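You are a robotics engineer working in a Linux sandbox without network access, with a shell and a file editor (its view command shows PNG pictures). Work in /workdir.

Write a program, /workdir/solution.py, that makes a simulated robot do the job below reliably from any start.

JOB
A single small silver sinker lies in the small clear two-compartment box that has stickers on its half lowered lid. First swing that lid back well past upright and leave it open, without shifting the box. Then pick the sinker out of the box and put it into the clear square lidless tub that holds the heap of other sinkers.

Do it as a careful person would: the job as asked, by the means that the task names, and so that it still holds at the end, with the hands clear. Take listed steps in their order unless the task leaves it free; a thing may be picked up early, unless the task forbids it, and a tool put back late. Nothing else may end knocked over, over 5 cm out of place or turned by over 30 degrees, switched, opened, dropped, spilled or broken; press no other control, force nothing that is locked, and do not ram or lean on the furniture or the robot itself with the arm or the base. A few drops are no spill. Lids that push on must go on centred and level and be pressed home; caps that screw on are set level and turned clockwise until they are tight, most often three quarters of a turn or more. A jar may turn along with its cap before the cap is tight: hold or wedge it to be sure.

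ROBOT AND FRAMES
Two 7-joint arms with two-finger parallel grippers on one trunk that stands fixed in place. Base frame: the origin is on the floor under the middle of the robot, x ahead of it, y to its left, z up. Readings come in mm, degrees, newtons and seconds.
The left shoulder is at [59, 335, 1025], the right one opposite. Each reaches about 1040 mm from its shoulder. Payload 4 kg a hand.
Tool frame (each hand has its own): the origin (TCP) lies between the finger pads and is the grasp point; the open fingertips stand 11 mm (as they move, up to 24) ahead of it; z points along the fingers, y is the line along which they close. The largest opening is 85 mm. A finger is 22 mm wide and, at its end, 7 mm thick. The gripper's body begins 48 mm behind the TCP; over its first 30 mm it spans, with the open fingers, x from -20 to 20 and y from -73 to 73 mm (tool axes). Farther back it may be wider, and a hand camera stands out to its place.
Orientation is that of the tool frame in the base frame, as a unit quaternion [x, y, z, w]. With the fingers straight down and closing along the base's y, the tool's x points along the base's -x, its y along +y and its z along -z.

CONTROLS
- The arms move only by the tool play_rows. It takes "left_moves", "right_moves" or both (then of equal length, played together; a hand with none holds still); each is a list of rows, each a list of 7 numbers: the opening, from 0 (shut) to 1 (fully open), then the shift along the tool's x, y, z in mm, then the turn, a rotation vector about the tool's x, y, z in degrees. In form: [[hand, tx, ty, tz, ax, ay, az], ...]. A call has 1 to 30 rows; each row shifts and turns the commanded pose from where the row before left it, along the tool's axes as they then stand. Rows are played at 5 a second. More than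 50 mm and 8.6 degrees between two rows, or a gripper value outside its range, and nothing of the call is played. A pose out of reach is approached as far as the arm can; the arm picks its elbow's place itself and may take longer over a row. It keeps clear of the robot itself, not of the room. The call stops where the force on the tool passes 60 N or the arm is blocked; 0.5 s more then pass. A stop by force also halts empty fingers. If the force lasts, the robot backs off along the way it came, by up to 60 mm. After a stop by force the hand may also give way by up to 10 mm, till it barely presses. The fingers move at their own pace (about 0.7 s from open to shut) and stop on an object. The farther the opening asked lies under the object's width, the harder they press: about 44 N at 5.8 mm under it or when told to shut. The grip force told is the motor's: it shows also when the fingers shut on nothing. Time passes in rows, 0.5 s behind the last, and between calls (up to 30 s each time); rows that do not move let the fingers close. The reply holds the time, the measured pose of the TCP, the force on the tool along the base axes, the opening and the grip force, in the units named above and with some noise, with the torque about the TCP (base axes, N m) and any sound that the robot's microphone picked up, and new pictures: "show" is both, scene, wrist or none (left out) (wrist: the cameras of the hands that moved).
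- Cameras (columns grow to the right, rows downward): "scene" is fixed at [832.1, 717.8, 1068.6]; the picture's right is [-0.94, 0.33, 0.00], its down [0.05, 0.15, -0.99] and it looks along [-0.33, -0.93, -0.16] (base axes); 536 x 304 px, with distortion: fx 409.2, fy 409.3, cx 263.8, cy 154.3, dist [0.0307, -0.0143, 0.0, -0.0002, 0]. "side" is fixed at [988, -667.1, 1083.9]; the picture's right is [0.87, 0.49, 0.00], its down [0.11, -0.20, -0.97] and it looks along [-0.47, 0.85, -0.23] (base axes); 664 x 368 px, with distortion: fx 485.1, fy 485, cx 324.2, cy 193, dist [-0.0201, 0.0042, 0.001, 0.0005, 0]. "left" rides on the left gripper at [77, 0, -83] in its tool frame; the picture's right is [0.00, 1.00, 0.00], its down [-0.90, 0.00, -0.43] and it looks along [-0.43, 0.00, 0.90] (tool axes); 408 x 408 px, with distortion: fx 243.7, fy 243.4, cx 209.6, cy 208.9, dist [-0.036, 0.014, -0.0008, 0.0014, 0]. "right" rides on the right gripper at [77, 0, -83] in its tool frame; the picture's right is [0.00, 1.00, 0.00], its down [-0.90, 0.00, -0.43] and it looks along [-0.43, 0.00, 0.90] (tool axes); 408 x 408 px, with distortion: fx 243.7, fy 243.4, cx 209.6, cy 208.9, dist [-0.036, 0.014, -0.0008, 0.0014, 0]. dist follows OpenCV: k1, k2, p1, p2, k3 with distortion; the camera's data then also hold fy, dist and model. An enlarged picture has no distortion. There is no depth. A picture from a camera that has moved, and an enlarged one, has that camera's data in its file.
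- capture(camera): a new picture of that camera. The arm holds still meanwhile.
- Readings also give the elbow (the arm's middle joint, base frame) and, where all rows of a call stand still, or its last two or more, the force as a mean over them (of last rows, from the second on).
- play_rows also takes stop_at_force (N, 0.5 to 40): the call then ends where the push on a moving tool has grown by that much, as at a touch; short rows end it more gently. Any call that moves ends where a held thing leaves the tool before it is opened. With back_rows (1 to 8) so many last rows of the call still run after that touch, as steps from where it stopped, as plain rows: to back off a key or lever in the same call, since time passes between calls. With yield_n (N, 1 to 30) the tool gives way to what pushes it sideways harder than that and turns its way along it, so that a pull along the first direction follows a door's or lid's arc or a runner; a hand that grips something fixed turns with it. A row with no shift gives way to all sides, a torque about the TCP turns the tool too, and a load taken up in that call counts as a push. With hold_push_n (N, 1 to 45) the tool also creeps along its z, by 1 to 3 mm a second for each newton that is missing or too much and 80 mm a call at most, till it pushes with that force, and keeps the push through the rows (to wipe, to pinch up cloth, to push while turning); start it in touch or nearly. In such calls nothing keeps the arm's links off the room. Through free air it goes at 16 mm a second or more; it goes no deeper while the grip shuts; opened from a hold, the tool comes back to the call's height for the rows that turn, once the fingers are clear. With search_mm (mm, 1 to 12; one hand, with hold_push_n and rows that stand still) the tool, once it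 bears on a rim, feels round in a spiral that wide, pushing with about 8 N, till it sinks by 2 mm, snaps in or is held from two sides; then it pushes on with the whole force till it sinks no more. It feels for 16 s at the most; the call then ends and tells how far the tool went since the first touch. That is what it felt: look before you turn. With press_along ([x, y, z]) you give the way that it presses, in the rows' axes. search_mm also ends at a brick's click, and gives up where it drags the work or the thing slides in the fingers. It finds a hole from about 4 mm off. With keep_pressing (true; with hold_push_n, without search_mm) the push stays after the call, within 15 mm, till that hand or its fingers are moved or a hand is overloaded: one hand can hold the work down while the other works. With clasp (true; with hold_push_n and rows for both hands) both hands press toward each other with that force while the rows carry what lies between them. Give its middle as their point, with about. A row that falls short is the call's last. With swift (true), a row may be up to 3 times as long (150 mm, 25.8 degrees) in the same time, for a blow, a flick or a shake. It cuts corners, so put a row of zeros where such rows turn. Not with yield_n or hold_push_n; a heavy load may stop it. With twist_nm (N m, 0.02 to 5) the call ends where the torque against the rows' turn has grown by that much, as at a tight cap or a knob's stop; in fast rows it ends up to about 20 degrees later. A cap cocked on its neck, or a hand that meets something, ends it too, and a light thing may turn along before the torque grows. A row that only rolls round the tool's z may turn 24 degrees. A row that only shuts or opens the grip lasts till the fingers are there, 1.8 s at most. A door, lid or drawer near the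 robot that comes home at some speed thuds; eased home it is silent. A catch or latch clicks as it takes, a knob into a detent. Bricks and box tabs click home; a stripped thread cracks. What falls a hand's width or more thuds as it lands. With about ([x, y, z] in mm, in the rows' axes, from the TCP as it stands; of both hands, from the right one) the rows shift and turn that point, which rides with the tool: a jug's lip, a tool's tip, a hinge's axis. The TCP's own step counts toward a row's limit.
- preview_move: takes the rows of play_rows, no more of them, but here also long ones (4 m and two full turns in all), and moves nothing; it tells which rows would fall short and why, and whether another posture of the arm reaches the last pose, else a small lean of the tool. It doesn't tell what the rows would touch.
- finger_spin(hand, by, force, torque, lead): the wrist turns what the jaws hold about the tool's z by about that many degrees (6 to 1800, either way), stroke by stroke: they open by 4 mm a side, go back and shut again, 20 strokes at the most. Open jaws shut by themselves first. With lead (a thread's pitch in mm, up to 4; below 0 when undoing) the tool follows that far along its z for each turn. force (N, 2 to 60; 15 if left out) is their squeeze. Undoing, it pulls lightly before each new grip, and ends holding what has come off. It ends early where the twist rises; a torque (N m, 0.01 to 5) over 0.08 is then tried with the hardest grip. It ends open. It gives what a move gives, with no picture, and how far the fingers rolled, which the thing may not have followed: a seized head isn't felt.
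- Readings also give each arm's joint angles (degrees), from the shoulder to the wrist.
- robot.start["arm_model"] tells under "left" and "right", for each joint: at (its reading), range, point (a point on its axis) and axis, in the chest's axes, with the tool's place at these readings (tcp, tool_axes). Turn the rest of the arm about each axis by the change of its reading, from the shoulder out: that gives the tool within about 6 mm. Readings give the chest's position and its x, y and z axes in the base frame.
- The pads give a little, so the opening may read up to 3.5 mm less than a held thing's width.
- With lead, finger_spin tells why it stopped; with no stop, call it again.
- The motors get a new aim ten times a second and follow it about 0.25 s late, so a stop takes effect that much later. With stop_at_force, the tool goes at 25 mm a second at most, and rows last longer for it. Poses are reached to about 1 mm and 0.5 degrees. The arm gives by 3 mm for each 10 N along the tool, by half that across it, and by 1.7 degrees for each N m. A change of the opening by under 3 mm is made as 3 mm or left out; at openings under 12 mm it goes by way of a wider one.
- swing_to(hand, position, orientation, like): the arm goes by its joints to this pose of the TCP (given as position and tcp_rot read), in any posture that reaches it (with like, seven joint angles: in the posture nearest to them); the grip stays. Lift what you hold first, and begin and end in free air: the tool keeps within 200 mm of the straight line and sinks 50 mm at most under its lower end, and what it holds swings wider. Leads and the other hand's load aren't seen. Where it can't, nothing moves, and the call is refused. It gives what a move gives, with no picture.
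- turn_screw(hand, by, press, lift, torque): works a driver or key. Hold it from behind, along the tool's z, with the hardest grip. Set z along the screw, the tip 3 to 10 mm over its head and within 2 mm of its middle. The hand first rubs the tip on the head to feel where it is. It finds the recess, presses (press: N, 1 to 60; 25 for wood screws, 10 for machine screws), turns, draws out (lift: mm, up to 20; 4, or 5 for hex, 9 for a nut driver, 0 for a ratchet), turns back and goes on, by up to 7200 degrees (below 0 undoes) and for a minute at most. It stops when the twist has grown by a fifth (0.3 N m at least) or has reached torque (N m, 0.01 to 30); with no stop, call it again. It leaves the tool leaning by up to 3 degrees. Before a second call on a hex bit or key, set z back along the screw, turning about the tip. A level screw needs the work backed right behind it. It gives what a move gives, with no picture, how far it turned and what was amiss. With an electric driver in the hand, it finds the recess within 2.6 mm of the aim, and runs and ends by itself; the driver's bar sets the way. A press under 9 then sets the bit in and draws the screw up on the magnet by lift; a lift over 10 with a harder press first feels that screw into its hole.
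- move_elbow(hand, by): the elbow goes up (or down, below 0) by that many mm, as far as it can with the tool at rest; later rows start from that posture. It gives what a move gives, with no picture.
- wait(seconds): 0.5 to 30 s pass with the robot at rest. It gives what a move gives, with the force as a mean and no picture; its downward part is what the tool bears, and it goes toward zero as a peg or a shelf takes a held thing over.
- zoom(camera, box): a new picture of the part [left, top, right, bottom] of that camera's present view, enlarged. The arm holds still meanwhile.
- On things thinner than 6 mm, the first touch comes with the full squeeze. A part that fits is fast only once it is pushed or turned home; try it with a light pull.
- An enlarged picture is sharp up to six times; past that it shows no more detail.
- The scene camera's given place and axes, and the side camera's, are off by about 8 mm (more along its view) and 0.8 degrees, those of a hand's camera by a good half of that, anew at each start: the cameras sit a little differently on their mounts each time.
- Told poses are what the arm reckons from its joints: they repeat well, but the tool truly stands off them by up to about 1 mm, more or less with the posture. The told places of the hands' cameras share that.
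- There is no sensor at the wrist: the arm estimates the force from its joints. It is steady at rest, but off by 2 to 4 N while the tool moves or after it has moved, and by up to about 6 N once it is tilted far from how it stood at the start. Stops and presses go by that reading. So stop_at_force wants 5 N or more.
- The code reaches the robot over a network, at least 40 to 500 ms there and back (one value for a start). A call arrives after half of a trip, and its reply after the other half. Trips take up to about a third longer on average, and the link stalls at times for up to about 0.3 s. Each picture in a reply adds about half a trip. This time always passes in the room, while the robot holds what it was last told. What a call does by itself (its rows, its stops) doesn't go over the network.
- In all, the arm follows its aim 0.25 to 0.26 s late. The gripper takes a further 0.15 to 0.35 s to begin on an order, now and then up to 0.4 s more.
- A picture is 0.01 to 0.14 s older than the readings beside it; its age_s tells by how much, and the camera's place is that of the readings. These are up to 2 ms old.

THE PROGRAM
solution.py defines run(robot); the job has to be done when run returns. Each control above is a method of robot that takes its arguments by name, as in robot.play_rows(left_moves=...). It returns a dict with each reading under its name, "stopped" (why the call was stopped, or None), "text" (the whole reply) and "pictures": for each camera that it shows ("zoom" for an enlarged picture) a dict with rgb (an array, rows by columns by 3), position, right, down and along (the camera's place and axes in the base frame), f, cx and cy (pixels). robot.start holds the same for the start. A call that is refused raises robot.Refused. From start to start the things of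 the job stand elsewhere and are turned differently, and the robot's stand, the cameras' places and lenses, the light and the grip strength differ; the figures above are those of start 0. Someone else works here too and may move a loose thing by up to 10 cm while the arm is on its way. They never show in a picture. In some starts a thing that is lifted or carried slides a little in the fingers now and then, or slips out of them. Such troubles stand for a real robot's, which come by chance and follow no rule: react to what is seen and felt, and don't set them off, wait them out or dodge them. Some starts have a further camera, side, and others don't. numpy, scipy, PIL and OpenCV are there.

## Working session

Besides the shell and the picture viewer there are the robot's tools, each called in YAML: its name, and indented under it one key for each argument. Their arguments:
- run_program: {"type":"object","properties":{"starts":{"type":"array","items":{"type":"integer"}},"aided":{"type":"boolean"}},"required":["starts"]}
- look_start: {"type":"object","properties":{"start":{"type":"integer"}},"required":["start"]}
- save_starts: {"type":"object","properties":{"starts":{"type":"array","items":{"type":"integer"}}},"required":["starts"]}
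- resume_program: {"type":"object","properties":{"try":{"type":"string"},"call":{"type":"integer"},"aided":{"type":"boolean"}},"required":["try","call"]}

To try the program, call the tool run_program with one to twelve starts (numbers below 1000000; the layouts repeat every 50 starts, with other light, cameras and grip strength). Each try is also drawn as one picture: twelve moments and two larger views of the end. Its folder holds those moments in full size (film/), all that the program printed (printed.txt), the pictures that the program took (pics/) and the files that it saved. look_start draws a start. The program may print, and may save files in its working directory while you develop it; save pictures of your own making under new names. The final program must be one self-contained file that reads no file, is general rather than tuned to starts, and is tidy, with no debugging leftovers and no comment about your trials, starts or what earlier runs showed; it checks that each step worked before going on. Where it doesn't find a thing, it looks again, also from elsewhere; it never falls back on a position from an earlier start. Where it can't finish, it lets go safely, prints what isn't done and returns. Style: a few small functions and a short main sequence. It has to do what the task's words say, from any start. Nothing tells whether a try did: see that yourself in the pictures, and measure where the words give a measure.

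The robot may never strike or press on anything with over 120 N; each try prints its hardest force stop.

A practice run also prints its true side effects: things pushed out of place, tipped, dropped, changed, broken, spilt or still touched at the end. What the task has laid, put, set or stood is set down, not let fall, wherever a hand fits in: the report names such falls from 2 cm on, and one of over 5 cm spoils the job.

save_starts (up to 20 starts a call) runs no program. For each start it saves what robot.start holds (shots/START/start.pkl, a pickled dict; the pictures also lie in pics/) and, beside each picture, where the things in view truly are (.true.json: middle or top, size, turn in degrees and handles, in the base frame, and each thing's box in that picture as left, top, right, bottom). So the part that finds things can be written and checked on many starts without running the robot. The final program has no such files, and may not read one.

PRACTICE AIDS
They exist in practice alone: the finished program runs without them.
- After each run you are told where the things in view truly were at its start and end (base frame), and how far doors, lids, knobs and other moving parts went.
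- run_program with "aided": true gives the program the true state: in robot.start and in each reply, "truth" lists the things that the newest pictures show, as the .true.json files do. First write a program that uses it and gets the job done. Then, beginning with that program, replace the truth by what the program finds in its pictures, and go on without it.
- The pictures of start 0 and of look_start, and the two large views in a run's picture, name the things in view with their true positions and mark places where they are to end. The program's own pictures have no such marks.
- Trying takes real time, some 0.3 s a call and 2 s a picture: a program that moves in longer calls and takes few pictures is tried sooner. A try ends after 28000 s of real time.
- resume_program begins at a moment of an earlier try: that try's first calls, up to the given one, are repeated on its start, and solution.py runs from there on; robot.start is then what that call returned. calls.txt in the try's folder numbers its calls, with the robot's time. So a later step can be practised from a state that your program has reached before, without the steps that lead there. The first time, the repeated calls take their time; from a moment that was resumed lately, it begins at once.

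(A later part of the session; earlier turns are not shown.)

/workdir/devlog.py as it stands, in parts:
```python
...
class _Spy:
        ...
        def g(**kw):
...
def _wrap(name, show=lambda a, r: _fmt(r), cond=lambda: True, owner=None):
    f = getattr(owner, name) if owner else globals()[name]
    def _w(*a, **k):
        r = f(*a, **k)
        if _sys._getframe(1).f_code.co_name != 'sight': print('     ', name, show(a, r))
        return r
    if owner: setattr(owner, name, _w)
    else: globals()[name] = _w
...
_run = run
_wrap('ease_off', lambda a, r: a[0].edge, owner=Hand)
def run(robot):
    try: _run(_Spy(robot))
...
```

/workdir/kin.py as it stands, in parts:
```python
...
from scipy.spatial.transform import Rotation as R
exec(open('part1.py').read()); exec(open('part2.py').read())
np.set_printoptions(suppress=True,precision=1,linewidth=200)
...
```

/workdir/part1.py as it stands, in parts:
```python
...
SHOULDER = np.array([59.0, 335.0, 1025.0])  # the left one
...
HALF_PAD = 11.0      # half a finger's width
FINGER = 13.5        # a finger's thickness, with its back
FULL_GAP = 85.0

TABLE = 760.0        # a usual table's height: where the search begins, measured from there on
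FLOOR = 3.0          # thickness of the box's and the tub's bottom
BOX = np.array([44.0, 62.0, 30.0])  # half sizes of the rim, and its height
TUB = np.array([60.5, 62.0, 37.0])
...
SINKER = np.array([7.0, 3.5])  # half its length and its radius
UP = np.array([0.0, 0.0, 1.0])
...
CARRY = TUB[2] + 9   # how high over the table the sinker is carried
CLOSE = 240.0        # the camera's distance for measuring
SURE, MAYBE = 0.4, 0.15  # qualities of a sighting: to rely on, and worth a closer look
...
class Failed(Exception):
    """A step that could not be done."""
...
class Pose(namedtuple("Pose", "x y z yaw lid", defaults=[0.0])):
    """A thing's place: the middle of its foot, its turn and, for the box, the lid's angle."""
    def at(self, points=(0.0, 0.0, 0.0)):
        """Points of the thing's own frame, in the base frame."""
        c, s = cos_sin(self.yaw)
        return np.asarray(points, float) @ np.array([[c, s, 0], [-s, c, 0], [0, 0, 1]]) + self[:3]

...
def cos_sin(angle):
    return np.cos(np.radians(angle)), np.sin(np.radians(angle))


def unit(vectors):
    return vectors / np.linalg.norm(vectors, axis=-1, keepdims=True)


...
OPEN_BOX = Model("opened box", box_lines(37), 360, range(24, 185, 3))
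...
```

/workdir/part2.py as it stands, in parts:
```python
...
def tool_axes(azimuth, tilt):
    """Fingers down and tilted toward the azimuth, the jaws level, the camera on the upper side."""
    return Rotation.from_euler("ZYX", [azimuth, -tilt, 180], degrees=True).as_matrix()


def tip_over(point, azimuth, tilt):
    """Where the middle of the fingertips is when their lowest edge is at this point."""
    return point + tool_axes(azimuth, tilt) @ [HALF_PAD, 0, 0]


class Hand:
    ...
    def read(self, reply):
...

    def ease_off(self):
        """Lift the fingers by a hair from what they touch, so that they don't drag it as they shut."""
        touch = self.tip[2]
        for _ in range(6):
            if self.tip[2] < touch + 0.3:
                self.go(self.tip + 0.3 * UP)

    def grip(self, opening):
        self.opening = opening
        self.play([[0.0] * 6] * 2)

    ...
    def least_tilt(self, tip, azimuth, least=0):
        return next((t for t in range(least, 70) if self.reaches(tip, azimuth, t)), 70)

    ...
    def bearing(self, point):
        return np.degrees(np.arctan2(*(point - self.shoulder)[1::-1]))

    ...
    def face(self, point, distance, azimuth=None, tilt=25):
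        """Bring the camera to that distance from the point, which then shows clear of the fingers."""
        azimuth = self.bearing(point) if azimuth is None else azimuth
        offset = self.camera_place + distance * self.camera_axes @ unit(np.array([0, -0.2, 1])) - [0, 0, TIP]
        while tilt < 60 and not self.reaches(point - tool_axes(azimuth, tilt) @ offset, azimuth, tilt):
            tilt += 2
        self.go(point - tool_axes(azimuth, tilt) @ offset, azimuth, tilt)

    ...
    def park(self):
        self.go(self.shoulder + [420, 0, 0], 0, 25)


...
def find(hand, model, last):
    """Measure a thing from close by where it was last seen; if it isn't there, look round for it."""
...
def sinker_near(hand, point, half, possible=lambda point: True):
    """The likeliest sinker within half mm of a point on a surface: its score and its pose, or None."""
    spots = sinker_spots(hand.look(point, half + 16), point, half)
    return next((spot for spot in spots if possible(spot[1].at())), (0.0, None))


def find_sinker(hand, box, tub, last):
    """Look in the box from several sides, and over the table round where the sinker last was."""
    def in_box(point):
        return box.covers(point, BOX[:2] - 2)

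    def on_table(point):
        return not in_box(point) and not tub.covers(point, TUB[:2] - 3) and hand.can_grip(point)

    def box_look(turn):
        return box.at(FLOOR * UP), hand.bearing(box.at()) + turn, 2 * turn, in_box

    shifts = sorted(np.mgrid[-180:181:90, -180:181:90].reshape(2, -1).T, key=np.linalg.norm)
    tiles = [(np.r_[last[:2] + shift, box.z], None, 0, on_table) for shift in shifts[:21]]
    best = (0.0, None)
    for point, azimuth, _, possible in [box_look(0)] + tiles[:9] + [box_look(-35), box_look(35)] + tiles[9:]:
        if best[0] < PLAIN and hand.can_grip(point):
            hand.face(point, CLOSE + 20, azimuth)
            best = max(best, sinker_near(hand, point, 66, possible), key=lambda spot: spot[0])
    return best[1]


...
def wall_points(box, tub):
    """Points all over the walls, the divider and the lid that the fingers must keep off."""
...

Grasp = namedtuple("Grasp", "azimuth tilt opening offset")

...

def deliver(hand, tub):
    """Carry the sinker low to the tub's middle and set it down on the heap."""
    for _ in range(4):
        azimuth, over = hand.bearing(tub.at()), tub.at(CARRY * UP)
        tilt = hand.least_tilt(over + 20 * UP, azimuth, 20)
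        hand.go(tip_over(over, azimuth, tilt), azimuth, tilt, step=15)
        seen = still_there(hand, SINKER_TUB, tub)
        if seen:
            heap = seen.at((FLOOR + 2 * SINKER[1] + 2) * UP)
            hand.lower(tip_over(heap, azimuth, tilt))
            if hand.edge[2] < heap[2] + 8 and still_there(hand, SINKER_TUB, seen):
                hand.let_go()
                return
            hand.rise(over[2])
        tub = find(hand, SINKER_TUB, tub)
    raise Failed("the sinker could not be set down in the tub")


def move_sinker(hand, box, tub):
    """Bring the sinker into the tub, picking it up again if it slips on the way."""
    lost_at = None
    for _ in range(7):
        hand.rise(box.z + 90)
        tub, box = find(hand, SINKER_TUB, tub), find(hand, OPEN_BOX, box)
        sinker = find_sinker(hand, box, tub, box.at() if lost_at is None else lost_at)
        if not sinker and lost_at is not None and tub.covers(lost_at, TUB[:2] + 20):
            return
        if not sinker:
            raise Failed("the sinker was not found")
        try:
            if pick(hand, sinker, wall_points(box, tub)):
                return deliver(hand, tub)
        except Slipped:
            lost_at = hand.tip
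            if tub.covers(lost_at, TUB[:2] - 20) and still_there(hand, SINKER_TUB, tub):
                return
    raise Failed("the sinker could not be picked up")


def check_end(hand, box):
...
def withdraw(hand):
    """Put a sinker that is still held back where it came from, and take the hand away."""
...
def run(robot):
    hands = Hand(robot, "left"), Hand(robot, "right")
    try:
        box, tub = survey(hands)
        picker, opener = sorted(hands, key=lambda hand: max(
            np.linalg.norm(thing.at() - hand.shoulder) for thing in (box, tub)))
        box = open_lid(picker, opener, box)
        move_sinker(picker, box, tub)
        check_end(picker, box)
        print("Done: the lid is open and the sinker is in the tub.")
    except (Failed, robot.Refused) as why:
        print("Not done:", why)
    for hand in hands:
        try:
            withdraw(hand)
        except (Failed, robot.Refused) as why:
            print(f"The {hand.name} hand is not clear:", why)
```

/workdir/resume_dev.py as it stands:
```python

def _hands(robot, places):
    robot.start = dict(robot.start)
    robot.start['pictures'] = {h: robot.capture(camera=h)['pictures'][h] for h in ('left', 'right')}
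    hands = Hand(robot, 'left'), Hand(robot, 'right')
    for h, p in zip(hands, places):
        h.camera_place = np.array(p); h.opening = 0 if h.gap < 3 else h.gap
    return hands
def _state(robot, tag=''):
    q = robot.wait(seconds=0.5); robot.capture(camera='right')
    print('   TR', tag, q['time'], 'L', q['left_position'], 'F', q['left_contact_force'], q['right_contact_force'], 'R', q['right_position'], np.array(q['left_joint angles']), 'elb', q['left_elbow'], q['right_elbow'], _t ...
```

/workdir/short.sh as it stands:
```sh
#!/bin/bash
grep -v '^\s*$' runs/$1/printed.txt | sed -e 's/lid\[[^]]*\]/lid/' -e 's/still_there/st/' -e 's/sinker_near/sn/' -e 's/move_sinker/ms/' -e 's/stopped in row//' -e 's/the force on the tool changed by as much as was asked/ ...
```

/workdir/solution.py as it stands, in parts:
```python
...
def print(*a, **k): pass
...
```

```bash
cd /workdir; cp part2.py v/part2_before_roll.py; python - <<'E'
s=open('part2.py').read()
a=s.index("    def ease_off(self):"); b=s.index("    def grip(self, opening):")
s=s[:a]+s[b:]
a=s.index('Grasp = namedtuple('); b=s.index("def deliver(hand, tub):")
s=s[:a]+'''def clearance(walls, tip, axes, opening):
    """How far the fingers, with their knuckles, keep off the walls in this pose."""
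    x, y, z = ((walls - tip) @ axes).T
    knuckle = np.maximum(-z - 36, 0)
    return np.max([np.abs(x) - HALF_PAD - np.minimum(knuckle, 9),
                   np.abs(y) - opening / 2 - FINGER - 2 * knuckle, z], 0).min() - WALL


def approaches(hand, sinker):
    """The azimuths from which the hand gets to the sinker, each with its least tilt and its axes."""
    for azimuth in range(-90, 91, 10):
        tilt = hand.least_tilt(sinker.at(50 * UP), azimuth)
        if tilt < 45:
            yield azimuth, tilt, tool_axes(azimuth, tilt)


Grasp = namedtuple("Grasp", "azimuth tilt width offset")  # offset leads from the sinker to the fingertips


def plan_grasp(hand, sinker, walls):
    """A grasp that keeps off the walls, tilts little and meets the sinker squarely, or None."""
    options = []
    for azimuth, tilt, axes in approaches(hand, sinker):
        c, s = cos_sin(sinker.yaw - azimuth)
        width = 2 * np.hypot(SINKER[0] * s, SINKER[1] * c)
        lead = min(20 / max(tilt, 1), 3.5) - 1 + 3 * abs(c * s)  # tilted pads reach down at their rear edge only
        for aside in (0, -2.5, 2.5):
            offset = tip_over(np.r_[-lead * np.array(cos_sin(azimuth)), 0], azimuth, tilt) + aside * axes[:, 1]
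            room = clearance(walls, sinker.at() + offset, axes, width + WIDE)
            cost = tilt + 6 * max(0, 4 - room) + 30 * s * s + 60 * (c * s) ** 2 + abs(aside)
            if room > -1:
                options.append((cost + 0.01 * abs(azimuth + hand.side * 40), Grasp(azimuth, tilt, width, offset)))
    return min(options, key=lambda option: option[0])[1] if options else None


def roll_out(hand, sinker, walls):
    """Roll a sinker away from the wall that it lies at, under the ends of the shut fingers."""
    away = (sinker.at() - walls)[walls[:, 2] < sinker.z + 15] * [1, 1, 0]
    way, strokes = unit(np.linalg.norm(away, axis=1) ** -4 @ away), []
    for azimuth, tilt, axes in approaches(hand, sinker):
        along = way @ axes * [1, 1, 0]
        for spot in np.mgrid[-9:9.1, -5:5.1, 0:1].reshape(3, -1).T:  # where the ends touch the sinker
            tip = sinker.at(SINKER[1] * (UP - axes[:, 2])) - axes @ spot
            length = np.min((END + np.sign(along) * spot)[:2] / (np.abs(along[:2]) + 1e-9)) - 1
            if tip[2] - HALF_PAD * axes[2, 0] > sinker.z + 1.5 and clearance(walls, tip, axes, 0) > -1:
                strokes.append((min(length, 12) - 0.05 * tilt, tip, azimuth, tilt, min(length, 12) * (way + axes @ along)))
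    if not strokes:
        raise Failed("the fingers do not get to the sinker where it lies")
    _, tip, azimuth, tilt, stroke = max(strokes, key=lambda option: option[0])
    hand.grip(0)
    hand.go(tip + 8 * way + CARRY * UP, azimuth, tilt)
    if not hand.lower(tip + 8 * way + 5 * UP) and hand.feel_down(tip):
        hand.go(hand.tip + stroke - 0.7 * UP, step=2)
    hand.rise(sinker.z + CARRY)


def pick(hand, sinker, grasp):
    """One try to grip the sinker, with the fingertips on its ground, and to lift it; gives whether it is held."""
    carry = sinker.z + CARRY - FLOOR
    hand.grip(grasp.width + WIDE)
    hand.go(sinker.at((CARRY + 2) * UP) + grasp.offset, grasp.azimuth, grasp.tilt)
    _, sinker = sinker_near(hand, sinker.at(), 7)
    if sinker and not hand.lower(sinker.at(8 * UP) + grasp.offset):
        _, sinker = sinker_near(hand, sinker.at(), 4)
        if sinker:
            hand.lower(sinker.at(3 * UP) + grasp.offset)
            hand.grip(grasp.width + NARROW)  # so the fingers hardly drag the box as they shut
            if hand.feel_down(sinker.at() + grasp.offset):
                hand.grip(0)
                if 5 < hand.gap < 2 * SINKER[0] + 2:
                    hand.holding = (hand.tip, hand.azimuth, hand.tilt)
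                else:
                    hand.grip(grasp.width + WIDE)
    hand.rise(carry)
    return hand.holding is not None


'''+s[b:]
s=s.replace('''        try:
            if pick(hand, sinker, wall_points(box, tub)):
                return deliver(hand, tub)
''','''        walls = wall_points(box, tub)
        grasp = plan_grasp(hand, sinker, walls)
        try:
            if not grasp:
                roll_out(hand, sinker, walls)
            elif pick(hand, sinker, grasp):
                return deliver(hand, tub)
''').replace("    for _ in range(7):\n        hand.rise(box.z + 90)","    for _ in range(10):\n        hand.rise(box.z + 90)")
s=s.replace('''        return box.at(FLOOR * UP), hand.bearing(box.at()) + turn, 2 * turn, in_box''','''        return box.at(FLOOR * UP), hand.bearing(box.at()) + turn, in_box''').replace("None, 0, on_table)","None, on_table)").replace("for point, azimuth, _, possible in","for point, azimuth, possible in")
open('part2.py','w').write(s)
s=open('part1.py').read()
s=s.replace('''FULL_GAP = 85.0
''','''END = np.array([HALF_PAD, 7.0, 0.0])  # half sizes of the shut fingers' ends
FULL_GAP = 85.0
''').replace('''BOX = np.array([44.0''','''WALL = 1.5           # from a rim's middle to the inside of its wall
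BOX = np.array([44.0''').replace('''CLOSE = 240.0 ''','''WIDE, NARROW = 10.0, 4.0  # the jaws' play round the sinker: on the way down, and just before they shut
CLOSE = 240.0 ''')
open('part1.py','w').write(s)
s=open('devlog.py').read()
s=s.replace("_wrap('ease_off', lambda a, r: a[0].edge, owner=Hand)\n","_wrap('roll_out')\n")
open('devlog.py','w').write(s)
E
cat > cont_dev.py <<'E'

def run(robot):
    robot = _Spy(robot)
    hands = _hands(robot, PLACES); hand = hands[WHICH]
    try:
        hand.rise(850)
        move_sinker(hand, BOX0, TUB0); check_end(hand, BOX0); print('Done')
    except Failed as e: print('Not done', e)
    finally: _pk.dump(_LOG, open('log.pkl', 'wb'))
    withdraw(hand)
    print(' ' * 3000)
E
cat > tmp_dev.py <<'E'
PLACES = [[76.1, 2.9, -82.2], [73.4, -1.6, -85.4]]; WHICH = 1; BOX0 = Pose(699, 20, 760, 0, 160); TUB0 = Pose(588, -255, 760, 0)
E
cat part1.py part2.py devlog.py resume_dev.py cont_dev.py tmp_dev.py > solution.py; tail -1 runs/018_start133/calls.txt runs/017_start133/calls.txt 2>/dev/null || (tail -n1 runs/018_start133/calls.txt; tail -n1 runs/017_start133/calls.txt)
cat > t_plan.py <<'E'
import time
from kin import *
class H(Hand):
    def __init__(s,side): s.side=side; s.shoulder=SHOULDER*[1,side,1]; s.log=[]
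    def grip(s,o): pass
    def go(s,tip,az=None,tilt=None,step=0): s.log.append((tip-getattr(s,'tip',0),az,tilt)); s.tip=tip
    def lower(s,t): return False
    def feel_down(s,t): s.tip=t; s.t=t; return True
    def rise(s,h): pass
for side,bx,by in ((-1,699,20),(-1,749,70),(1,799,120),(-1,799,70)):
    box=Pose(bx,by,760,0,160); W=wall_points(box,Pose(600,-250,760,0)); print(side,bx,by)
    for x,y,yaw in ((1,-33,90),(-39,-33,90),(39,-33,90),(35,-33,90),(28,-33,90),(20,-33,90),(-34,-55,164),(0,-57,0),(0,-6.5,0),(-39,-53,90),(39,-10,90),(0,-45,90),(0,-18,90)):
        h=H(side); s=Pose(bx+x,by+y,763,yaw); g=plan_grasp(h,s,W)
        if g: print('  ',x,y,yaw,'grasp',g[:2]); continue
        t=time.time()
        try: roll_out(h,s,W); print('  ',x,y,yaw,'roll',h.log[0][1:],h.t-s.at(),h.log[1][0],'%.1fs'%(time.time()-t))
        except Failed as e: print('  ',x,y,yaw,'FAIL')
E
python t_plan.py
```

```text
252 452.2 s capture
257 431.0 s capture
-1 699 20
   1 -33 90 grasp (90, 2)
   -39 -33 90 grasp (0, 0)
   39 -33 90 roll (0, 8) [-6.9 -5.5  6. ] [-6.  -0.  -1.1] 0.2s
   35 -33 90 roll (0, 7) [-3.  -5.4  6.6] [-14.   -0.2  -1.6] 0.2s
   28 -33 90 roll (10, 5) [2.8 1.2 7.2] [-23.9  -0.7  -1.7] 0.2s
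   20 -33 90 grasp (90, 9)
   -34 -55 164 roll (-90, 0) [5. 5. 7.] [ 2.4 10.1 -0.7] 0.3s
   0 -57 0 grasp (90, 0)
   0 -6.5 0 roll (90, 6) [ 5.  -6.3  6.4] [ 0.  -8.  -1.1] 0.2s
   -39 -53 90 FAIL
   39 -10 90 roll (0, 10) [-6.9 -5.6  5.7] [-6.2 -2.9 -1.2] 0.2s
   0 -45 90 grasp (90, 0)
   0 -18 90 roll (70, 3) [2.7 1.1 7.1] [  0.  -24.   -1.3] 0.2s
-1 749 70
   1 -33 90 grasp (80, 21)
   -39 -33 90 FAIL
   39 -33 90 FAIL
   35 -33 90 roll (0, 20) [-1.9 -6.2  6.1] [-16.2  -0.3  -3.5] 0.1s
   28 -33 90 roll (20, 17) [ 2.1 -0.3  7.4] [-23.1  -0.5  -3.9] 0.1s
   20 -33 90 grasp (80, 28)
   -34 -55 164 roll (90, 12) [5.2 9.5 8.8] [ 0.5  2.1 -0.5] 0.2s
   0 -57 0 FAIL
   0 -6.5 0 FAIL
   -39 -53 90 FAIL
   39 -10 90 FAIL
   0 -45 90 grasp (80, 20)
   0 -18 90 roll (60, 16) [ 0.8 -0.5  6.9] [  0.4 -23.3  -3.5] 0.2s
1 799 120
   1 -33 90 grasp (-80, 29)
   -39 -33 90 roll (0, 6) [ 9.  -5.4  7.9] [ 2.  -0.  -0.6] 0.2s
   39 -33 90 FAIL
   35 -33 90 roll (0, 18) [-1.9 -6.1  6.2] [-16.1  -0.3  -3.2] 0.1s
   28 -33 90 roll (-20, 16) [ 1.7 -3.8  7.7] [-23.2  -1.1  -3.6] 0.1s
   20 -33 90 grasp (0, 16)
   -34 -55 164 FAIL
   0 -57 0 FAIL
   0 -6.5 0 FAIL
   -39 -53 90 FAIL
   39 -10 90 roll (0, 18) [-5.7 -6.1  5. ] [-6.5 -3.2 -1.7] 0.1s
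   0 -45 90 roll (-70, 21) [-1.2 -3.4  7.8] [ 0.5 22.6 -4.5] 0.2s
   0 -18 90 roll (40, 22) [-3.2 -0.5  5.6] [  0.8 -23.3  -3.4] 0.2s
-1 799 70
   1 -33 90 grasp (70, 30)
   -39 -33 90 FAIL
   39 -33 90 FAIL
   35 -33 90 FAIL
   28 -33 90 roll (20, 25) [ 2.2 -0.8  7.5] [-22.1  -0.1  -5.1] 0.1s
   20 -33 90 grasp (0, 26)
   -34 -55 164 FAIL
   0 -57 0 FAIL
   0 -6.5 0 FAIL
   -39 -53 90 FAIL
   39 -10 90 FAIL
   0 -45 90 roll (0, 22) [ 8.3 -2.3 10.1] [ 0.  14.  -0.7] 0.1s
   0 -18 90 roll (40, 22) [-3.2 -0.5  5.6] [  0.8 -23.3  -3.4] 0.1s
```

```bash
cd /workdir; python - <<'E'
s=open('part2.py').read()
a=s.index('def roll_out('); b=s.index("def pick(hand")
s=s[:a]+'''def plan_roll(hand, sinker, walls):
    """The longest stroke of the shut fingers' ends that rolls the sinker away from the walls."""
    away = (sinker.at() - walls)[walls[:, 2] < sinker.z + 15] * [1, 1, 0]
    way, options = unit(np.linalg.norm(away, axis=1) ** -4 @ away), []
    for azimuth, tilt, axes in approaches(hand, sinker):
        along = way @ axes * [1, 1, 0]
        for spot in np.mgrid[-9:9.1, -5:5.1, 0:1].reshape(3, -1).T:  # where the ends touch the sinker
            tip = sinker.at(SINKER[1] * (UP - axes[:, 2])) - axes @ spot
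            length = min(12, *((END + np.sign(along) * spot) / (np.abs(along) + 1e-9))[:2] - 1)
            if tip[2] - HALF_PAD * axes[2, 0] > sinker.z + 0.8 and clearance(walls, tip, axes, 0) > -1:
                options.append((length - 0.05 * tilt, (azimuth, tilt, tip, length * (way + axes @ along))))
    if not options:
        raise Failed("the fingers do not get to the sinker where it lies")
    return max(options, key=lambda option: option[0])[1]


def roll_out(hands, sinker, walls):
    """With the nearer hand, roll a sinker that lies too near a wall to be gripped."""
    hand, other = sorted(hands, key=lambda hand: np.linalg.norm(sinker.at() - hand.shoulder))
    other.park()
    hand.grip(0)
    hand.face(sinker.at(), CLOSE)
    _, seen = sinker_near(hand, sinker.at(), 7)
    if seen:
        azimuth, tilt, tip, stroke = plan_roll(hand, seen, walls + seen.at() - sinker.at())
        inward = 8 * unit(stroke * [1, 1, 0])
        hand.go(tip + inward + CARRY * UP, azimuth, tilt)
        if not hand.lower(tip + inward + 5 * UP) and hand.feel_down(tip):
            hand.go(hand.tip + stroke - 0.7 * UP, step=2)
        hand.rise(sinker.z + 90)
    hand.park()


'''+s[b:]
s=s.replace("roll_out(hand, sinker, walls)\n            elif","roll_out((hand, other), sinker, walls)\n            elif").replace("def move_sinker(hand, box, tub):","def move_sinker(hand, other, box, tub):").replace("move_sinker(picker, box, tub)","move_sinker(picker, opener, box, tub)")
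open('part2.py','w').write(s)
E
sed -i "s/_wrap('roll_out')/_wrap('plan_roll')/" devlog.py; sed -i 's/move_sinker(hand, BOX0/move_sinker(hand, hands[1 - WHICH], BOX0/' cont_dev.py
cat part1.py part2.py devlog.py resume_dev.py cont_dev.py tmp_dev.py > solution.py
```

```text
(no output)
```

resume_program:
  try: "018_start133"
  call: 252
  aided: true

```text
start 133: the program ran to its end; ended at 496 s after 37 calls; force stops 0; side effects: none; picture: runs/019_start133/film.png
truly, at the start (base frame, mm): labelled sorting box lid middle [717.0, 20.0, 826.0], turned to 44.9 degrees (shut 0.0, open 182.0); spare sinker middle [700.0, -13.0, 767.0], turned -90.0 degrees; sinker tub middle [588.0, -255.0, 778.0], turned 0.0 degrees; sinker middle [544.0, -232.0, 767.0], turned -112.0 degrees; sinker middle [544.0, -252.0, 767.0], turned -123.0 degrees; sinker middle [555.0, -221.0, 767.0], turned -127.0 degrees; sinker middle [555.0, -243.0, 767.0], turned -39.0 degrees; sinker middle [553.0, -257.0, 767.0], turned -171.0 degrees; sinker middle [554.0, -266.0, 767.0], turned -178.0 degrees; sinker middle [563.0, -230.0, 767.0], turned -104.0 degrees; sinker middle [554.0, -282.0, 767.0], turned -76.0 degrees; sinker middle [569.0, -210.0, 767.0], turned 39.0 degrees; sinker middle [566.0, -256.0, 767.0], turned -58.0 degrees; sinker middle [565.0, -279.0, 767.0], turned 67.0 degrees; sinker middle [577.0, -229.0, 767.0], turned 12.0 degrees; sinker middle [575.0, -246.0, 767.0], turned -98.0 degrees
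truly, at the end (base frame, mm): labelled sorting box lid middle [792.0, 21.0, 800.0], turned to 160.6 degrees (shut 0.0, open 182.0); spare sinker middle [589.0, -254.0, 767.0], turned 157.0 degrees; sinker tub middle [588.0, -255.0, 778.0], turned 0.0 degrees; sinker middle [554.0, -282.0, 767.0], turned -76.0 degrees; sinker middle [566.0, -296.0, 767.0], turned -74.0 degrees; sinker middle [554.0, -266.0, 767.0], turned -178.0 degrees; sinker middle [565.0, -279.0, 767.0], turned 67.0 degrees; sinker middle [544.0, -252.0, 767.0], turned -123.0 degrees; sinker middle [553.0, -257.0, 767.0], turned -171.0 degrees; sinker middle [579.0, -297.0, 767.0], turned -126.0 degrees; sinker middle [576.0, -285.0, 767.0], turned 29.0 degrees; sinker middle [586.0, -305.0, 767.0], turned 29.0 degrees; sinker middle [576.0, -271.0, 767.0], turned 121.0 degrees; sinker middle [566.0, -256.0, 767.0], turned -58.0 degrees; sinker middle [555.0, -243.0, 767.0], turned -39.0 degrees; sinker middle [544.0, -232.0, 767.0], turned -112.0 degrees
truly, parts that move: labelled sorting box lid turns from 0 (shut) to 182 (open) degrees: 44.9 at the start, 44.9 to 160.6 on the way, 160.6 at the end
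```

```bash
cd /workdir; ./short.sh 019_start133 | grep -v -e 'tub of' -e 'grip to 0.0 gap 0.0' | sed -e 's/tub\[[^ ]* [^ ]* [^ ]* //' -e 's/lid\/[0-9.]* //' | cut -c1-170
```

```text
  #0 r find<ms<run t=441.1 edge [ 514.7 -268.5  890. ] az 9 tilt 25 gap 19.6 | sinker[702, -12, 767]/-88.0 tub[588, -255, 778]/0.0
  #1 r find<ms<run t=446.4 edge [635.  -18.9 891.1] az 29 tilt 25 gap 19.6 | sinker[702, -12, 767]/-88.0 box[701, 22, 775]/-91.0
      sight opened (0.76, [700.6  21.9 761.4  -0.9 165. ])
  #2 r sn<find_sinker<ms t=450.5 edge [632.7 -17.6 885.4] az 29 tilt 25 gap 19.6 | sinker[702, -12, 767]/-88.0 box[701, 22, 775]/-91.0
      sinker_spots ((0.52, [701.1 -11.6 764.4  90.    0. ]))
      plan_grasp Grasp(90,3,7.0,[0.  8.5 0.6])
      grip to 17.0 gap 16.5 edge [632.7 -17.6 885.4]
  #3 r sn<pick t=456.6 edge [701.2 -14.5 812.2] az 90 tilt 3 gap 16.5 | sinker[702, -12, 767]/-88.0 box[701, 22, 775]/-91.0
      sinker_spots ((0.62, [702.1 -12.6 764.4  90.    0. ]))
  #4 r sn<pick t=460.9 edge [701.8 -15.3 772.1] az 90 tilt 3 gap 16.5 | sinker[702, -12, 767]/-88.0 box[701, 22, 775]/-91.0
      sinker_spots ((0.79, [702.1 -12.6 764.4  90.    0. ]))
      grip to 11.0 gap 10.3 edge [702.1 -15.3 767.2]
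      stop:  8 (right hand): touch; the  466.9
      feel_down True off [ 0.5 -0.2 -1. ] at [702.6 -15.3 763.3]
      grip to 0.0 gap 7.3 edge [702.7 -15.2 763.4]
      pick True
  #5 r st<deliver<ms t=476.3 edge [ 586.  -254.8  806.5] az 9 tilt 20 gap 7.3 | sinker[588, -254, 810]/-171.0 tub[588, -255, 778]/0.0
      judge (0.38, 0.68, [ 587.2 -255.   760.7    0.4    0. ])
  #6 r st<deliver<ms t=480.4 edge [ 587.7 -255.1  772.6] az 9 tilt 20 gap 7.3 | sinker[590, -255, 777]/-171.0 tub[588, -255, 778]/0.0
      judge (0.35, 0.71, [ 587.2 -255.2  760.8    0.2    0. ])
      grip to 20.0 gap 20.5 edge [ 587.7 -255.1  772.6]
  #7 r find<check_end<run t=490.3 edge [634.4 -18.2 890.7] az 29 tilt 25 gap 0.0 | sinker[589, -254, 767]/157.0 box[701, 22, 775]/-91.0
      sight opened (0.75, [700.7  21.6 761.2  -1.  165. ])
Done
```

```bash
cd /workdir; cat > wall_dev.py <<'E'

_ms = move_sinker
def move_sinker(hand, other, box, tub):
    hand.rise(box.z + 90)
    box = find(hand, OPEN_BOX, box)
    sign = SIGN(box)
    az = -hand.side * 75; start = box.at([-sign * 16, -33, FLOOR + 1.8]); tilt = hand.least_tilt(start + [45, 0, 50], az)
    hand.grip(0)
    hand.go(tip_over(start + 50 * UP, az, tilt), az, tilt)
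    hand.lower(tip_over(start, az, tilt))
    hand.go(hand.tip + [sign * 41.5, 0, 0], step=6)
    hand.go(hand.tip - [sign * 8, 0, 0]); hand.rise(box.z + 90)
    print('   PUSHED', sign)
    return _ms(hand, other, box, tub)
E
echo 'SIGN = lambda box: 1' > tmp_dev.py
cat part1.py part2.py devlog.py wall_dev.py tmp_dev.py > solution.py
cat > tail.sh <<'E'
#!/bin/bash
./short.sh $1 | sed -n '/PUSHED/,$p' | grep -v -e 'tub of' -e 'grip to 0.0 gap 0.0' -e '^joints' -e 'stop: .*touch' -e 'sight opened' -e 'judge' -e 'find<ms' -e 'st<deliver' | sed -e 's/tub\[[^ ]* [^ ]* [^ ]*//' -e 's/lid\/[0-9.]* //' | cut -c1-150
E
chmod +x tail.sh
```

```text
(no output)
```

run_program:
  starts: [133,124,109]
  aided: true

```text
start 133: the program ran to its end; ended at 212 s after 95 calls; force stops 0; side effects: none; picture: runs/020_start133/film.png
truly, at the start (base frame, mm): labelled sorting box lid middle [717.0, 20.0, 826.0], turned to 44.9 degrees (shut 0.0, open 182.0); spare sinker middle [700.0, -13.0, 767.0], turned -90.0 degrees; sinker tub middle [588.0, -255.0, 778.0], turned 0.0 degrees; sinker middle [544.0, -232.0, 767.0], turned -112.0 degrees; sinker middle [544.0, -252.0, 767.0], turned -123.0 degrees; sinker middle [555.0, -221.0, 767.0], turned -127.0 degrees; sinker middle [555.0, -243.0, 767.0], turned -39.0 degrees; sinker middle [553.0, -257.0, 767.0], turned -171.0 degrees; sinker middle [554.0, -266.0, 767.0], turned -178.0 degrees; sinker middle [563.0, -230.0, 767.0], turned -104.0 degrees; sinker middle [554.0, -282.0, 767.0], turned -76.0 degrees; sinker middle [569.0, -210.0, 767.0], turned 39.0 degrees; sinker middle [566.0, -256.0, 767.0], turned -58.0 degrees; sinker middle [565.0, -279.0, 767.0], turned 67.0 degrees; sinker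 middle [577.0, -229.0, 767.0], turned 12.0 degrees; sinker middle [575.0, -246.0, 767.0], turned -98.0 degrees
truly, at the end (base frame, mm): labelled sorting box lid middle [798.0, 24.0, 803.0], turned to 157.7 degrees (shut 0.0, open 182.0); spare sinker middle [589.0, -252.0, 767.0], turned 148.0 degrees; sinker tub middle [588.0, -255.0, 778.0], turned 0.0 degrees; sinker middle [554.0, -282.0, 767.0], turned -76.0 degrees; sinker middle [566.0, -296.0, 767.0], turned -74.0 degrees; sinker middle [554.0, -266.0, 767.0], turned -178.0 degrees; sinker middle [565.0, -279.0, 767.0], turned 67.0 degrees; sinker middle [544.0, -252.0, 767.0], turned -123.0 degrees; sinker middle [553.0, -257.0, 767.0], turned -171.0 degrees; sinker middle [579.0, -297.0, 767.0], turned -126.0 degrees; sinker middle [576.0, -285.0, 767.0], turned 29.0 degrees; sinker middle [586.0, -305.0, 767.0], turned 29.0 degrees; sinker middle [576.0, -271.0, 767.0], turned 121.0 degrees; sinker middle [555.0, -243.0, 767.0], turned -39.0 degrees; sinker middle [566.0, -256.0, 767.0], turned -58.0 degrees; sinker middle [544.0, -232.0, 767.0], turned -112.0 degrees
truly, parts that move: labelled sorting box lid turns from 0 (shut) to 182 (open) degrees: 44.9 at the start, 44.9 to 157.7 on the way, 157.7 at the end

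start 124: the program ran to its end; ended at 723 s after 542 calls; force stops 0; side effects: none; picture: runs/020_start124/film.png
truly, at the start (base frame, mm): labelled sorting box lid middle [767.0, 70.0, 826.0], turned to 44.9 degrees (shut 0.0, open 182.0); sinker tub middle [734.0, -236.0, 778.0], turned -52.0 degrees; sinker middle [689.0, -244.0, 767.0], turned -126.0 degrees; sinker middle [692.0, -226.0, 767.0], turned -127.0 degrees; sinker middle [695.0, -255.0, 767.0], turned -178.0 degrees; sinker middle [693.0, -265.0, 767.0], turned -23.0 degrees; sinker middle [701.0, -233.0, 767.0], turned 16.0 degrees; sinker middle [704.0, -216.0, 767.0], turned 130.0 degrees; sinker middle [704.0, -245.0, 767.0], turned -23.0 degrees; sinker middle [709.0, -199.0, 767.0], turned -175.0 degrees
truly, at the end (base frame, mm): labelled sorting box lid middle [839.0, 68.0, 805.0], turned to 154.5 degrees (shut 0.0, open 182.0); spare sinker middle [783.0, 35.0, 767.0], turned -96.0 degrees; sinker tub middle [734.0, -236.0, 778.0], turned -52.0 degrees; sinker middle [693.0, -265.0, 767.0], turned -23.0 degrees; sinker middle [689.0, -244.0, 767.0], turned -126.0 degrees; sinker middle [695.0, -255.0, 767.0], turned -178.0 degrees; sinker middle [705.0, -267.0, 767.0], turned 100.0 degrees; sinker middle [709.0, -279.0, 767.0], turned 30.0 degrees; sinker middle [692.0, -226.0, 767.0], turned -127.0 degrees; sinker middle [704.0, -245.0, 767.0], turned -23.0 degrees; sinker middle [701.0, -233.0, 767.0], turned 16.0 degrees; sinker middle [711.0, -258.0, 767.0], turned 123.0 degrees; sinker middle [724.0, -278.0, 767.0], turned -69.0 degrees; sinker middle [704.0, -216.0, 767.0], turned 130.0 degrees; sinker middle [714.0, -236.0, 767.0], turned 70.0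 degrees; sinker middle [725.0, -259.0, 767.0], turned -55.0 degrees
truly, parts that move: labelled sorting box lid turns from 0 (shut) to 182 (open) degrees: 44.9 at the start, 44.9 to 154.5 on the way, 154.5 at the end

start 109: the program ran to its end; ended at 893 s after 619 calls; force stops 0; side effects: none; picture: runs/020_start109/film.png
truly, at the start (base frame, mm): labelled sorting box lid middle [817.0, 120.0, 826.0], turned to 44.9 degrees (shut 0.0, open 182.0); spare sinker middle [800.0, 87.0, 767.0], turned -90.0 degrees; sinker tub middle [732.0, -82.0, 778.0], turned 134.0 degrees; sinker middle [696.0, -109.0, 767.0], turned 123.0 degrees; sinker middle [706.0, -117.0, 767.0], turned -156.0 degrees; sinker middle [712.0, -127.0, 767.0], turned 173.0 degrees; sinker middle [706.0, -103.0, 767.0], turned -76.0 degrees; sinker middle [702.0, -89.0, 767.0], turned -13.0 degrees; sinker middle [704.0, -81.0, 767.0], turned -33.0 degrees; sinker middle [721.0, -108.0, 767.0], turned 146.0 degrees; sinker middle [730.0, -129.0, 767.0], turned 6.0 degrees; sinker middle [719.0, -98.0, 767.0], turned -29.0 degrees; sinker middle [732.0, -118.0, 767.0], turned 30.0 degrees; sinker middle [710.0, -72.0, 767.0], turned -61.0 degrees; sinker middle [723.0, -88.0, 767.0], turned 119.0 degrees; sinker middle [746.0, -130.0, 767.0], turned 22.0 degrees
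truly, at the end (base frame, mm): labelled sorting box lid middle [891.0, 120.0, 802.0], turned to 159.1 degrees (shut 0.0, open 182.0); spare sinker middle [838.0, 86.0, 767.0], turned -92.0 degrees; sinker tub middle [732.0, -82.0, 778.0], turned 134.0 degrees; sinker middle [712.0, -127.0, 767.0], turned 173.0 degrees; sinker middle [696.0, -109.0, 767.0], turned 123.0 degrees; sinker middle [706.0, -117.0, 767.0], turned -156.0 degrees; sinker middle [706.0, -103.0, 767.0], turned -76.0 degrees; sinker middle [730.0, -129.0, 767.0], turned 6.0 degrees; sinker middle [702.0, -89.0, 767.0], turned -13.0 degrees; sinker middle [721.0, -108.0, 767.0], turned 146.0 degrees; sinker middle [732.0, -118.0, 767.0], turned 30.0 degrees; sinker middle [719.0, -98.0, 767.0], turned -29.0 degrees; sinker middle [746.0, -130.0, 767.0], turned 22.0 degrees; sinker middle [704.0, -81.0, 767.0], turned -33.0 degrees
truly, parts that move: labelled sorting box lid turns from 0 (shut) to 182 (open) degrees: 44.9 at the start, 44.9 to 159.1 on the way, 159.1 at the end
```

```bash
cd /workdir; for s in 133 124 109; do ./tail.sh 020_start$s | head -40; done
```

```text
   PUSHED 1
  #9 r sn<find_sinker<ms t=120.4 edge [635.  -21.1 885.2] az 29 tilt 25 gap 0.0 | sinker[740, -15, 767]/-96.0  box[704, 19, 775]/-88.0
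      sinker_spots ((0.44, [740.  -14.8 764.   80.    0. ]))
      plan_grasp None
  #10 r sn<roll_out<ms t=125.8 edge [672.1 -48.3 864.1] az 25 tilt 25 gap 0.0 | sinker[740, -15, 767]/-96.0  box[704, 19, 775]/-88.0
      sinker_spots ((0.38, [739.5 -15.3 764.   80.    0. ]))
      plan_roll (0, 8, [736.4 -20.8 770.6], [-14.   -0.5  -1. ])
      feel_down True off [ 0.5  0.2 -0.9] at [726.  -20.7 768.1]
  #13 r sn<find_sinker<ms t=159.9 edge [635.6 -20.1 884.7] az 29 tilt 25 gap 0.0 | sinker[729, -13, 767]/-97.0  box[704, 19, 775]/-88.0
      sinker_spots ((0.51, [729.  -13.6 764.4  80.    0. ]))
      plan_grasp Grasp(90,13,7.3,[-2.5  9.7  2.5])
      grip to 17.3 gap 16.7 edge [635.6 -20.1 884.7]
  #14 r sn<pick t=166.7 edge [726.5 -14.4 812.7] az 90 tilt 13 gap 16.7 | sinker[729, -13, 767]/-97.0  box[704, 19, 775]/-88.0
      sinker_spots ((0.52, [729.5 -14.1 764.4  80.    0. ]))
  #15 r sn<pick t=171.1 edge [726.6 -15.8 772. ] az 90 tilt 13 gap 16.7 | sinker[730, -14, 767]/-96.0  box[706, 18, 775]/-87.0
      sinker_spots ((0.73, [730.5 -14.1 764.4  80.    0. ]))
      grip to 11.3 gap 10.8 edge [728.3 -15.3 767.5]
      feel_down True off [ 0.6 -0.2 -1.1] at [728.7 -15.3 763.3]
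      grip to 0.0 gap 7.3 edge [728.7 -15.3 763.4]
      pick True
      grip to 20.0 gap 19.6 edge [ 587.7 -254.9  773.3]
  #18 r find<check_end<run t=204.7 edge [632.4 -17.4 891.6] az 29 tilt 25 gap 0.0 | sinker[589, -252, 767]/148.0  box[707, 18, 775]/-87.0
Done: the lid is open and the sinker is in the tub.
   PUSHED 1
  #9 r sn<find_sinker<ms t=109.3 edge [679.4  32.5 890.8] az 30 tilt 25 gap 0.0 | sinker[783, 35, 767]/-96.0  box[749, 69, 775]/-91.0
      sinker_spots ((0.33, [781.7  36.  764.5  80.    0. ]))
  #10 r sn<find_sinker<ms t=111.6 edge [679.5  31.2 887.4] az 30 tilt 25 gap 0.0 | sinker[783, 35, 767]/-96.0  box[749, 69, 775]/-91.0
      sinker_spots ((0.32, [782.7  35.5 761.5  80.    0. ]))
  #11 r sn<find_sinker<ms t=114.4 edge [592.3  26.1 887.1] az 34 tilt 25 gap 0.0 | sinker[783, 35, 767]/-96.0  box[749, 69, 775]/-91.0
      sinker_spots ()
  #12 r sn<find_sinker<ms t=117.2 edge [676.5 -51.2 888. ] az 24 tilt 25 gap 0.0 | sinker[783, 35, 767]/-96.0  box[749, 69, 775]/-91.0
      sinker_spots ((0.26, [781.7  37.5 761.5  70.    0. ]))
  #13 r sn<find_sinker<ms t=120.7 edge [682.8 114.8 886.8] az 36 tilt 25 gap 0.0 | sinker[783, 35, 767]/-96.0  box[749, 69, 775]/-91.0
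      sinker_spots ()
  #14 r sn<find_sinker<ms t=123.7 edge [768.   34.1 888.2] az 28 tilt 25 gap 0.0 | sinker[783, 35, 767]/-96.0  box[749, 69, 775]/-91.0
      sinker_spots ()
  #15 r sn<find_sinker<ms t=127.2 edge [587.6 -54.7 886.3] az 27 tilt 25 gap 0.0 | sinker[783, 35, 767]/-96.0  box[749, 69, 775]/-91.0
      sinker_spots ()
  #16 r sn<find_sinker<ms t=130.5 edge [596.4 111.  888.4] az 40 tilt 25 gap 0.0 | sinker[783, 35, 767]/-96.0  box[749, 69, 775]/-91.0
      sinker_spots ()
  #17 r sn<find_sinker<ms t=135.1 edge [764.7 -47.9 886.7] az 22 tilt 25 gap 0.0 | sinker[783, 35, 767]/-96.0  box[749, 69, 775]/-91.0
      sinker_spots ((0.27, [781.7  36.  761.5  80.    0. ]))
  #18 r sn<find_sinker<ms t=139.3 edge [768.1 114.  883.9] az 32 tilt 27 gap 0.0 | sinker[783, 35, 767]/-96.0  box[749, 69, 775]/-91.0
      sinker_spots ()
  #19 r sn<find_sinker<ms t=143.5 edge [670.3  78.4 890.8] az -5 tilt 25 gap 0.0 | sinker[783, 35, 767]/-96.0  box[749, 69, 775]/-91.0
      sinker_spots ((0.33, [781.7  37.  764.5  80.    0. ]))
  #20 r sn<find_sinker<ms t=147.6 edge [713.4  -0.8 889.9] az 66 tilt 25 gap 0.0 | sinker[783, 35, 767]/-96.0  box[749, 69, 775]/-91.0
      sinker_spots ((0.30, [782.7  35.  764.5  80.    0. ]))
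  #21 r sn<find_sinker<ms t=151.1 edge [506.5  22.1 887.2] az 38 tilt 25 gap 0.0 | sinker[783, 35, 767]/-96.0  box[749, 69, 775]/-91.0
      sinker_spots ((0.49, [583.7  64.  761.5 100.    0. ]), (0.46, [583.7  73.5 761.5  80.    0. ]), (0.45, [583.7  13.  761.5 100.    0. ]))
      plan_grasp Grasp(-80,0,7.0,[ 1.5 -8.4  0. ])
      grip to 17.0 gap 16.8 edge [506.4  22.2 887.2]
  #22 r sn<pick t=158.2 edge [583.1  65.9 809.4] az -80 tilt 0 gap 16.8 | sinker[783, 35, 767]/-96.0  box[749, 69, 775]/-91.0
      sinker_spots ()
      pick False
  #25 r sn<find_sinker<ms t=174.2 edge [679.5  32.7 890.2] az 30 tilt 25 gap 16.8 | sinker[783, 35, 767]/-96.0  box[749, 69, 775]/-91.0
      sinker_spots ((0.32, [781.9  36.2 764.8  80.    0. ]))
  #26 r sn<find_sinker<ms t=176.5 edge [679.6  31.1 887.9] az 30 tilt 25 gap 16.8 | sinker[783, 35, 767]/-96.0  box[749, 69, 775]/-91.0
      sinker_spots ((0.31, [782.4  36.2 761.8  80.    0. ]))
  #27 r sn<find_sinker<ms t=179.4 edge [592.4  27.2 887.5] az 34 tilt 25 gap 16.8 | sinker[783, 35, 767]/-96.0  box[749, 69, 775]/-91.0
      sinker_spots ()
  #28 r sn<find_sinker<ms t=182.3 edge [676.9 -51.7 887.5] az 24 tilt 25 gap 16.8 | sinker[783, 35, 767]/-96.0  box[749, 69, 775]/-91.0
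      sinker_spots ((0.27, [781.9  37.7 761.8  60.    0. ]))
   PUSHED 1
  #9 l sn<find_sinker<ms t=113.0 edge [723.7 148.4 875.7] az -16 tilt 25 gap 0.0 | sinker[838, 86, 767]/-92.0  box[800, 120, 775]/-90.0
      sinker_spots ((0.27, [835.7  87.9 762.1  90.    0. ]))
  #10 l sn<find_sinker<ms t=115.7 edge [723.6 148.  873.1] az -16 tilt 25 gap 0.0 | sinker[838, 86, 767]/-92.0  box[800, 120, 775]/-90.0
      sinker_spots ((0.27, [836.7  87.4 759.1  90.    0. ]))
  #11 l sn<find_sinker<ms t=118.6 edge [634.9 151.6 872. ] az -18 tilt 25 gap 0.0 | sinker[838, 86, 767]/-92.0  box[800, 120, 775]/-90.0
      sinker_spots ()
  #12 l sn<find_sinker<ms t=121.8 edge [726.6  65.6 873.4] az -22 tilt 25 gap 0.0 | sinker[838, 86, 767]/-92.0  box[800, 120, 775]/-90.0
      sinker_spots ((0.28, [837.7  88.4 759.1  80.    0. ]))
  #13 l sn<find_sinker<ms t=125.3 edge [722.4 229.  872.9] az -10 tilt 25 gap 0.0 | sinker[838, 86, 767]/-92.0  box[800, 120, 775]/-90.0
      sinker_spots ()
  #14 l sn<find_sinker<ms t=129.5 edge [812.7 147.1 873.5] az -15 tilt 25 gap 0.0 | sinker[838, 86, 767]/-92.0  box[800, 120, 775]/-90.0
      sinker_spots ((0.44, [835.7  87.9 759.1  90.    0. ]))
  #15 l sn<find_sinker<ms t=134.0 edge [639.5  68.  871.8] az -25 tilt 25 gap 0.0 | sinker[838, 86, 767]/-92.0  box[800, 120, 775]/-90.0
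      sinker_spots ((0.26, [740.7   5.4 759.1 150.    0. ]))
  #16 l sn<find_sinker<ms t=137.6 edge [631.1 231.4 873.1] az -11 tilt 25 gap 0.0 | sinker[838, 86, 767]/-92.0  box[800, 120, 775]/-90.0
      sinker_spots ()
  #17 l sn<find_sinker<ms t=141.7 edge [816.3  64.2 872.4] az -20 tilt 25 gap 0.0 | sinker[838, 86, 767]/-92.0  box[800, 120, 775]/-90.0
      sinker_spots ()
  #18 l sn<find_sinker<ms t=145.2 edge [811.9 228.5 873.4] az -8 tilt 25 gap 0.0 | sinker[838, 86, 767]/-92.0  box[800, 120, 775]/-90.0
      sinker_spots ()
  #19 l sn<find_sinker<ms t=149.2 edge [752.4 186.2 876.6] az -51 tilt 25 gap 0.0 | sinker[838, 86, 767]/-92.0  box[800, 120, 775]/-90.0
      sinker_spots ((0.31, [836.2  87.9 762.1  90.    0. ]))
  #20 l sn<find_sinker<ms t=153.8 edge [721.7 100.4 875.2] az 19 tilt 25 gap 0.0 | sinker[838, 86, 767]/-92.0  box[800, 120, 775]/-90.0
      sinker_spots ((0.29, [835.7  87.9 762.1  80.    0. ]))
  #21 l sn<find_sinker<ms t=157.6 edge [546.8 154.  872.3] az -21 tilt 25 gap 0.0 | sinker[838, 86, 767]/-92.0  box[800, 120, 775]/-90.0
      sinker_spots ((0.42, [633.7 156.9 759.1 120.    0. ]), (0.41, [633.7 169.4 759.1 120.    0. ]), (0.41, [633.2 118.4 759.1 120.    0. ]))
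  #22 l sn<find_sinker<ms t=161.8 edge [730.2 -17.3 872.3] az -28 tilt 25 gap 0.0 | sinker[838, 86, 767]/-92.0 
      sinker_spots ((0.62, [763.7 -80.1 759.1  20.    0. ]), (0.60, [767.7 -57.6 759.1  10.    0. ]), (0.60, [760.2 -68.1 759.1 160.    0. ]))
  #23 l sn<find_sinker<ms t=166.6 edge [721.6 310.4 873.2] az -3 tilt 25 gap 0.0 | sinker[838, 86, 767]/-92.0  box[800, 120, 775]/-90.0
      sinker_spots ()
  #24 l sn<find_sinker<ms t=170.9 edge [895.8 146.9 865.4] az -13 tilt 29 gap 0.0 | sinker[838, 86, 767]/-92.0  box[800, 120, 775]/-90.0
      sinker_spots ()
  #25 l sn<find_sinker<ms t=175.7 edge [550.7  73.8 872.6] az -29 tilt 25 gap 0.0 | sinker[838, 86, 767]/-92.0 
      sinker_spots ((0.42, [634.2  65.4 759.1 120.    0. ]), (0.40, [633.2 -17.1 759.1  60.    0. ]), (0.39, [633.7  39.9 759.1  60.    0. ]))
  #26 l sn<find_sinker<ms t=179.5 edge [541.6 233.7 873.4] az -13 tilt 25 gap 0.0 | sinker[838, 86, 767]/-92.0  box[800, 120, 775]/-90.0
      sinker_spots ((0.39, [633.2 256.9 759.1 120.    0. ]), (0.39, [632.7 222.9 759.1  60.    0. ]), (0.38, [633.2 265.4 759.1 120.    0. ]))
  #27 l sn<find_sinker<ms t=183.7 edge [644.2 -12.9 873.1] az -31 tilt 25 gap 0.0 | sinker[838, 86, 767]/-92.0 
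      sinker_spots ((0.64, [ 704.7 -101.1  759.1  100.     0. ]), (0.63, [721.7 -86.6 759.1 120.    0. ]), (0.59, [768.2 -58.6 759.1  10.    0. ]))
      plan_grasp None
```

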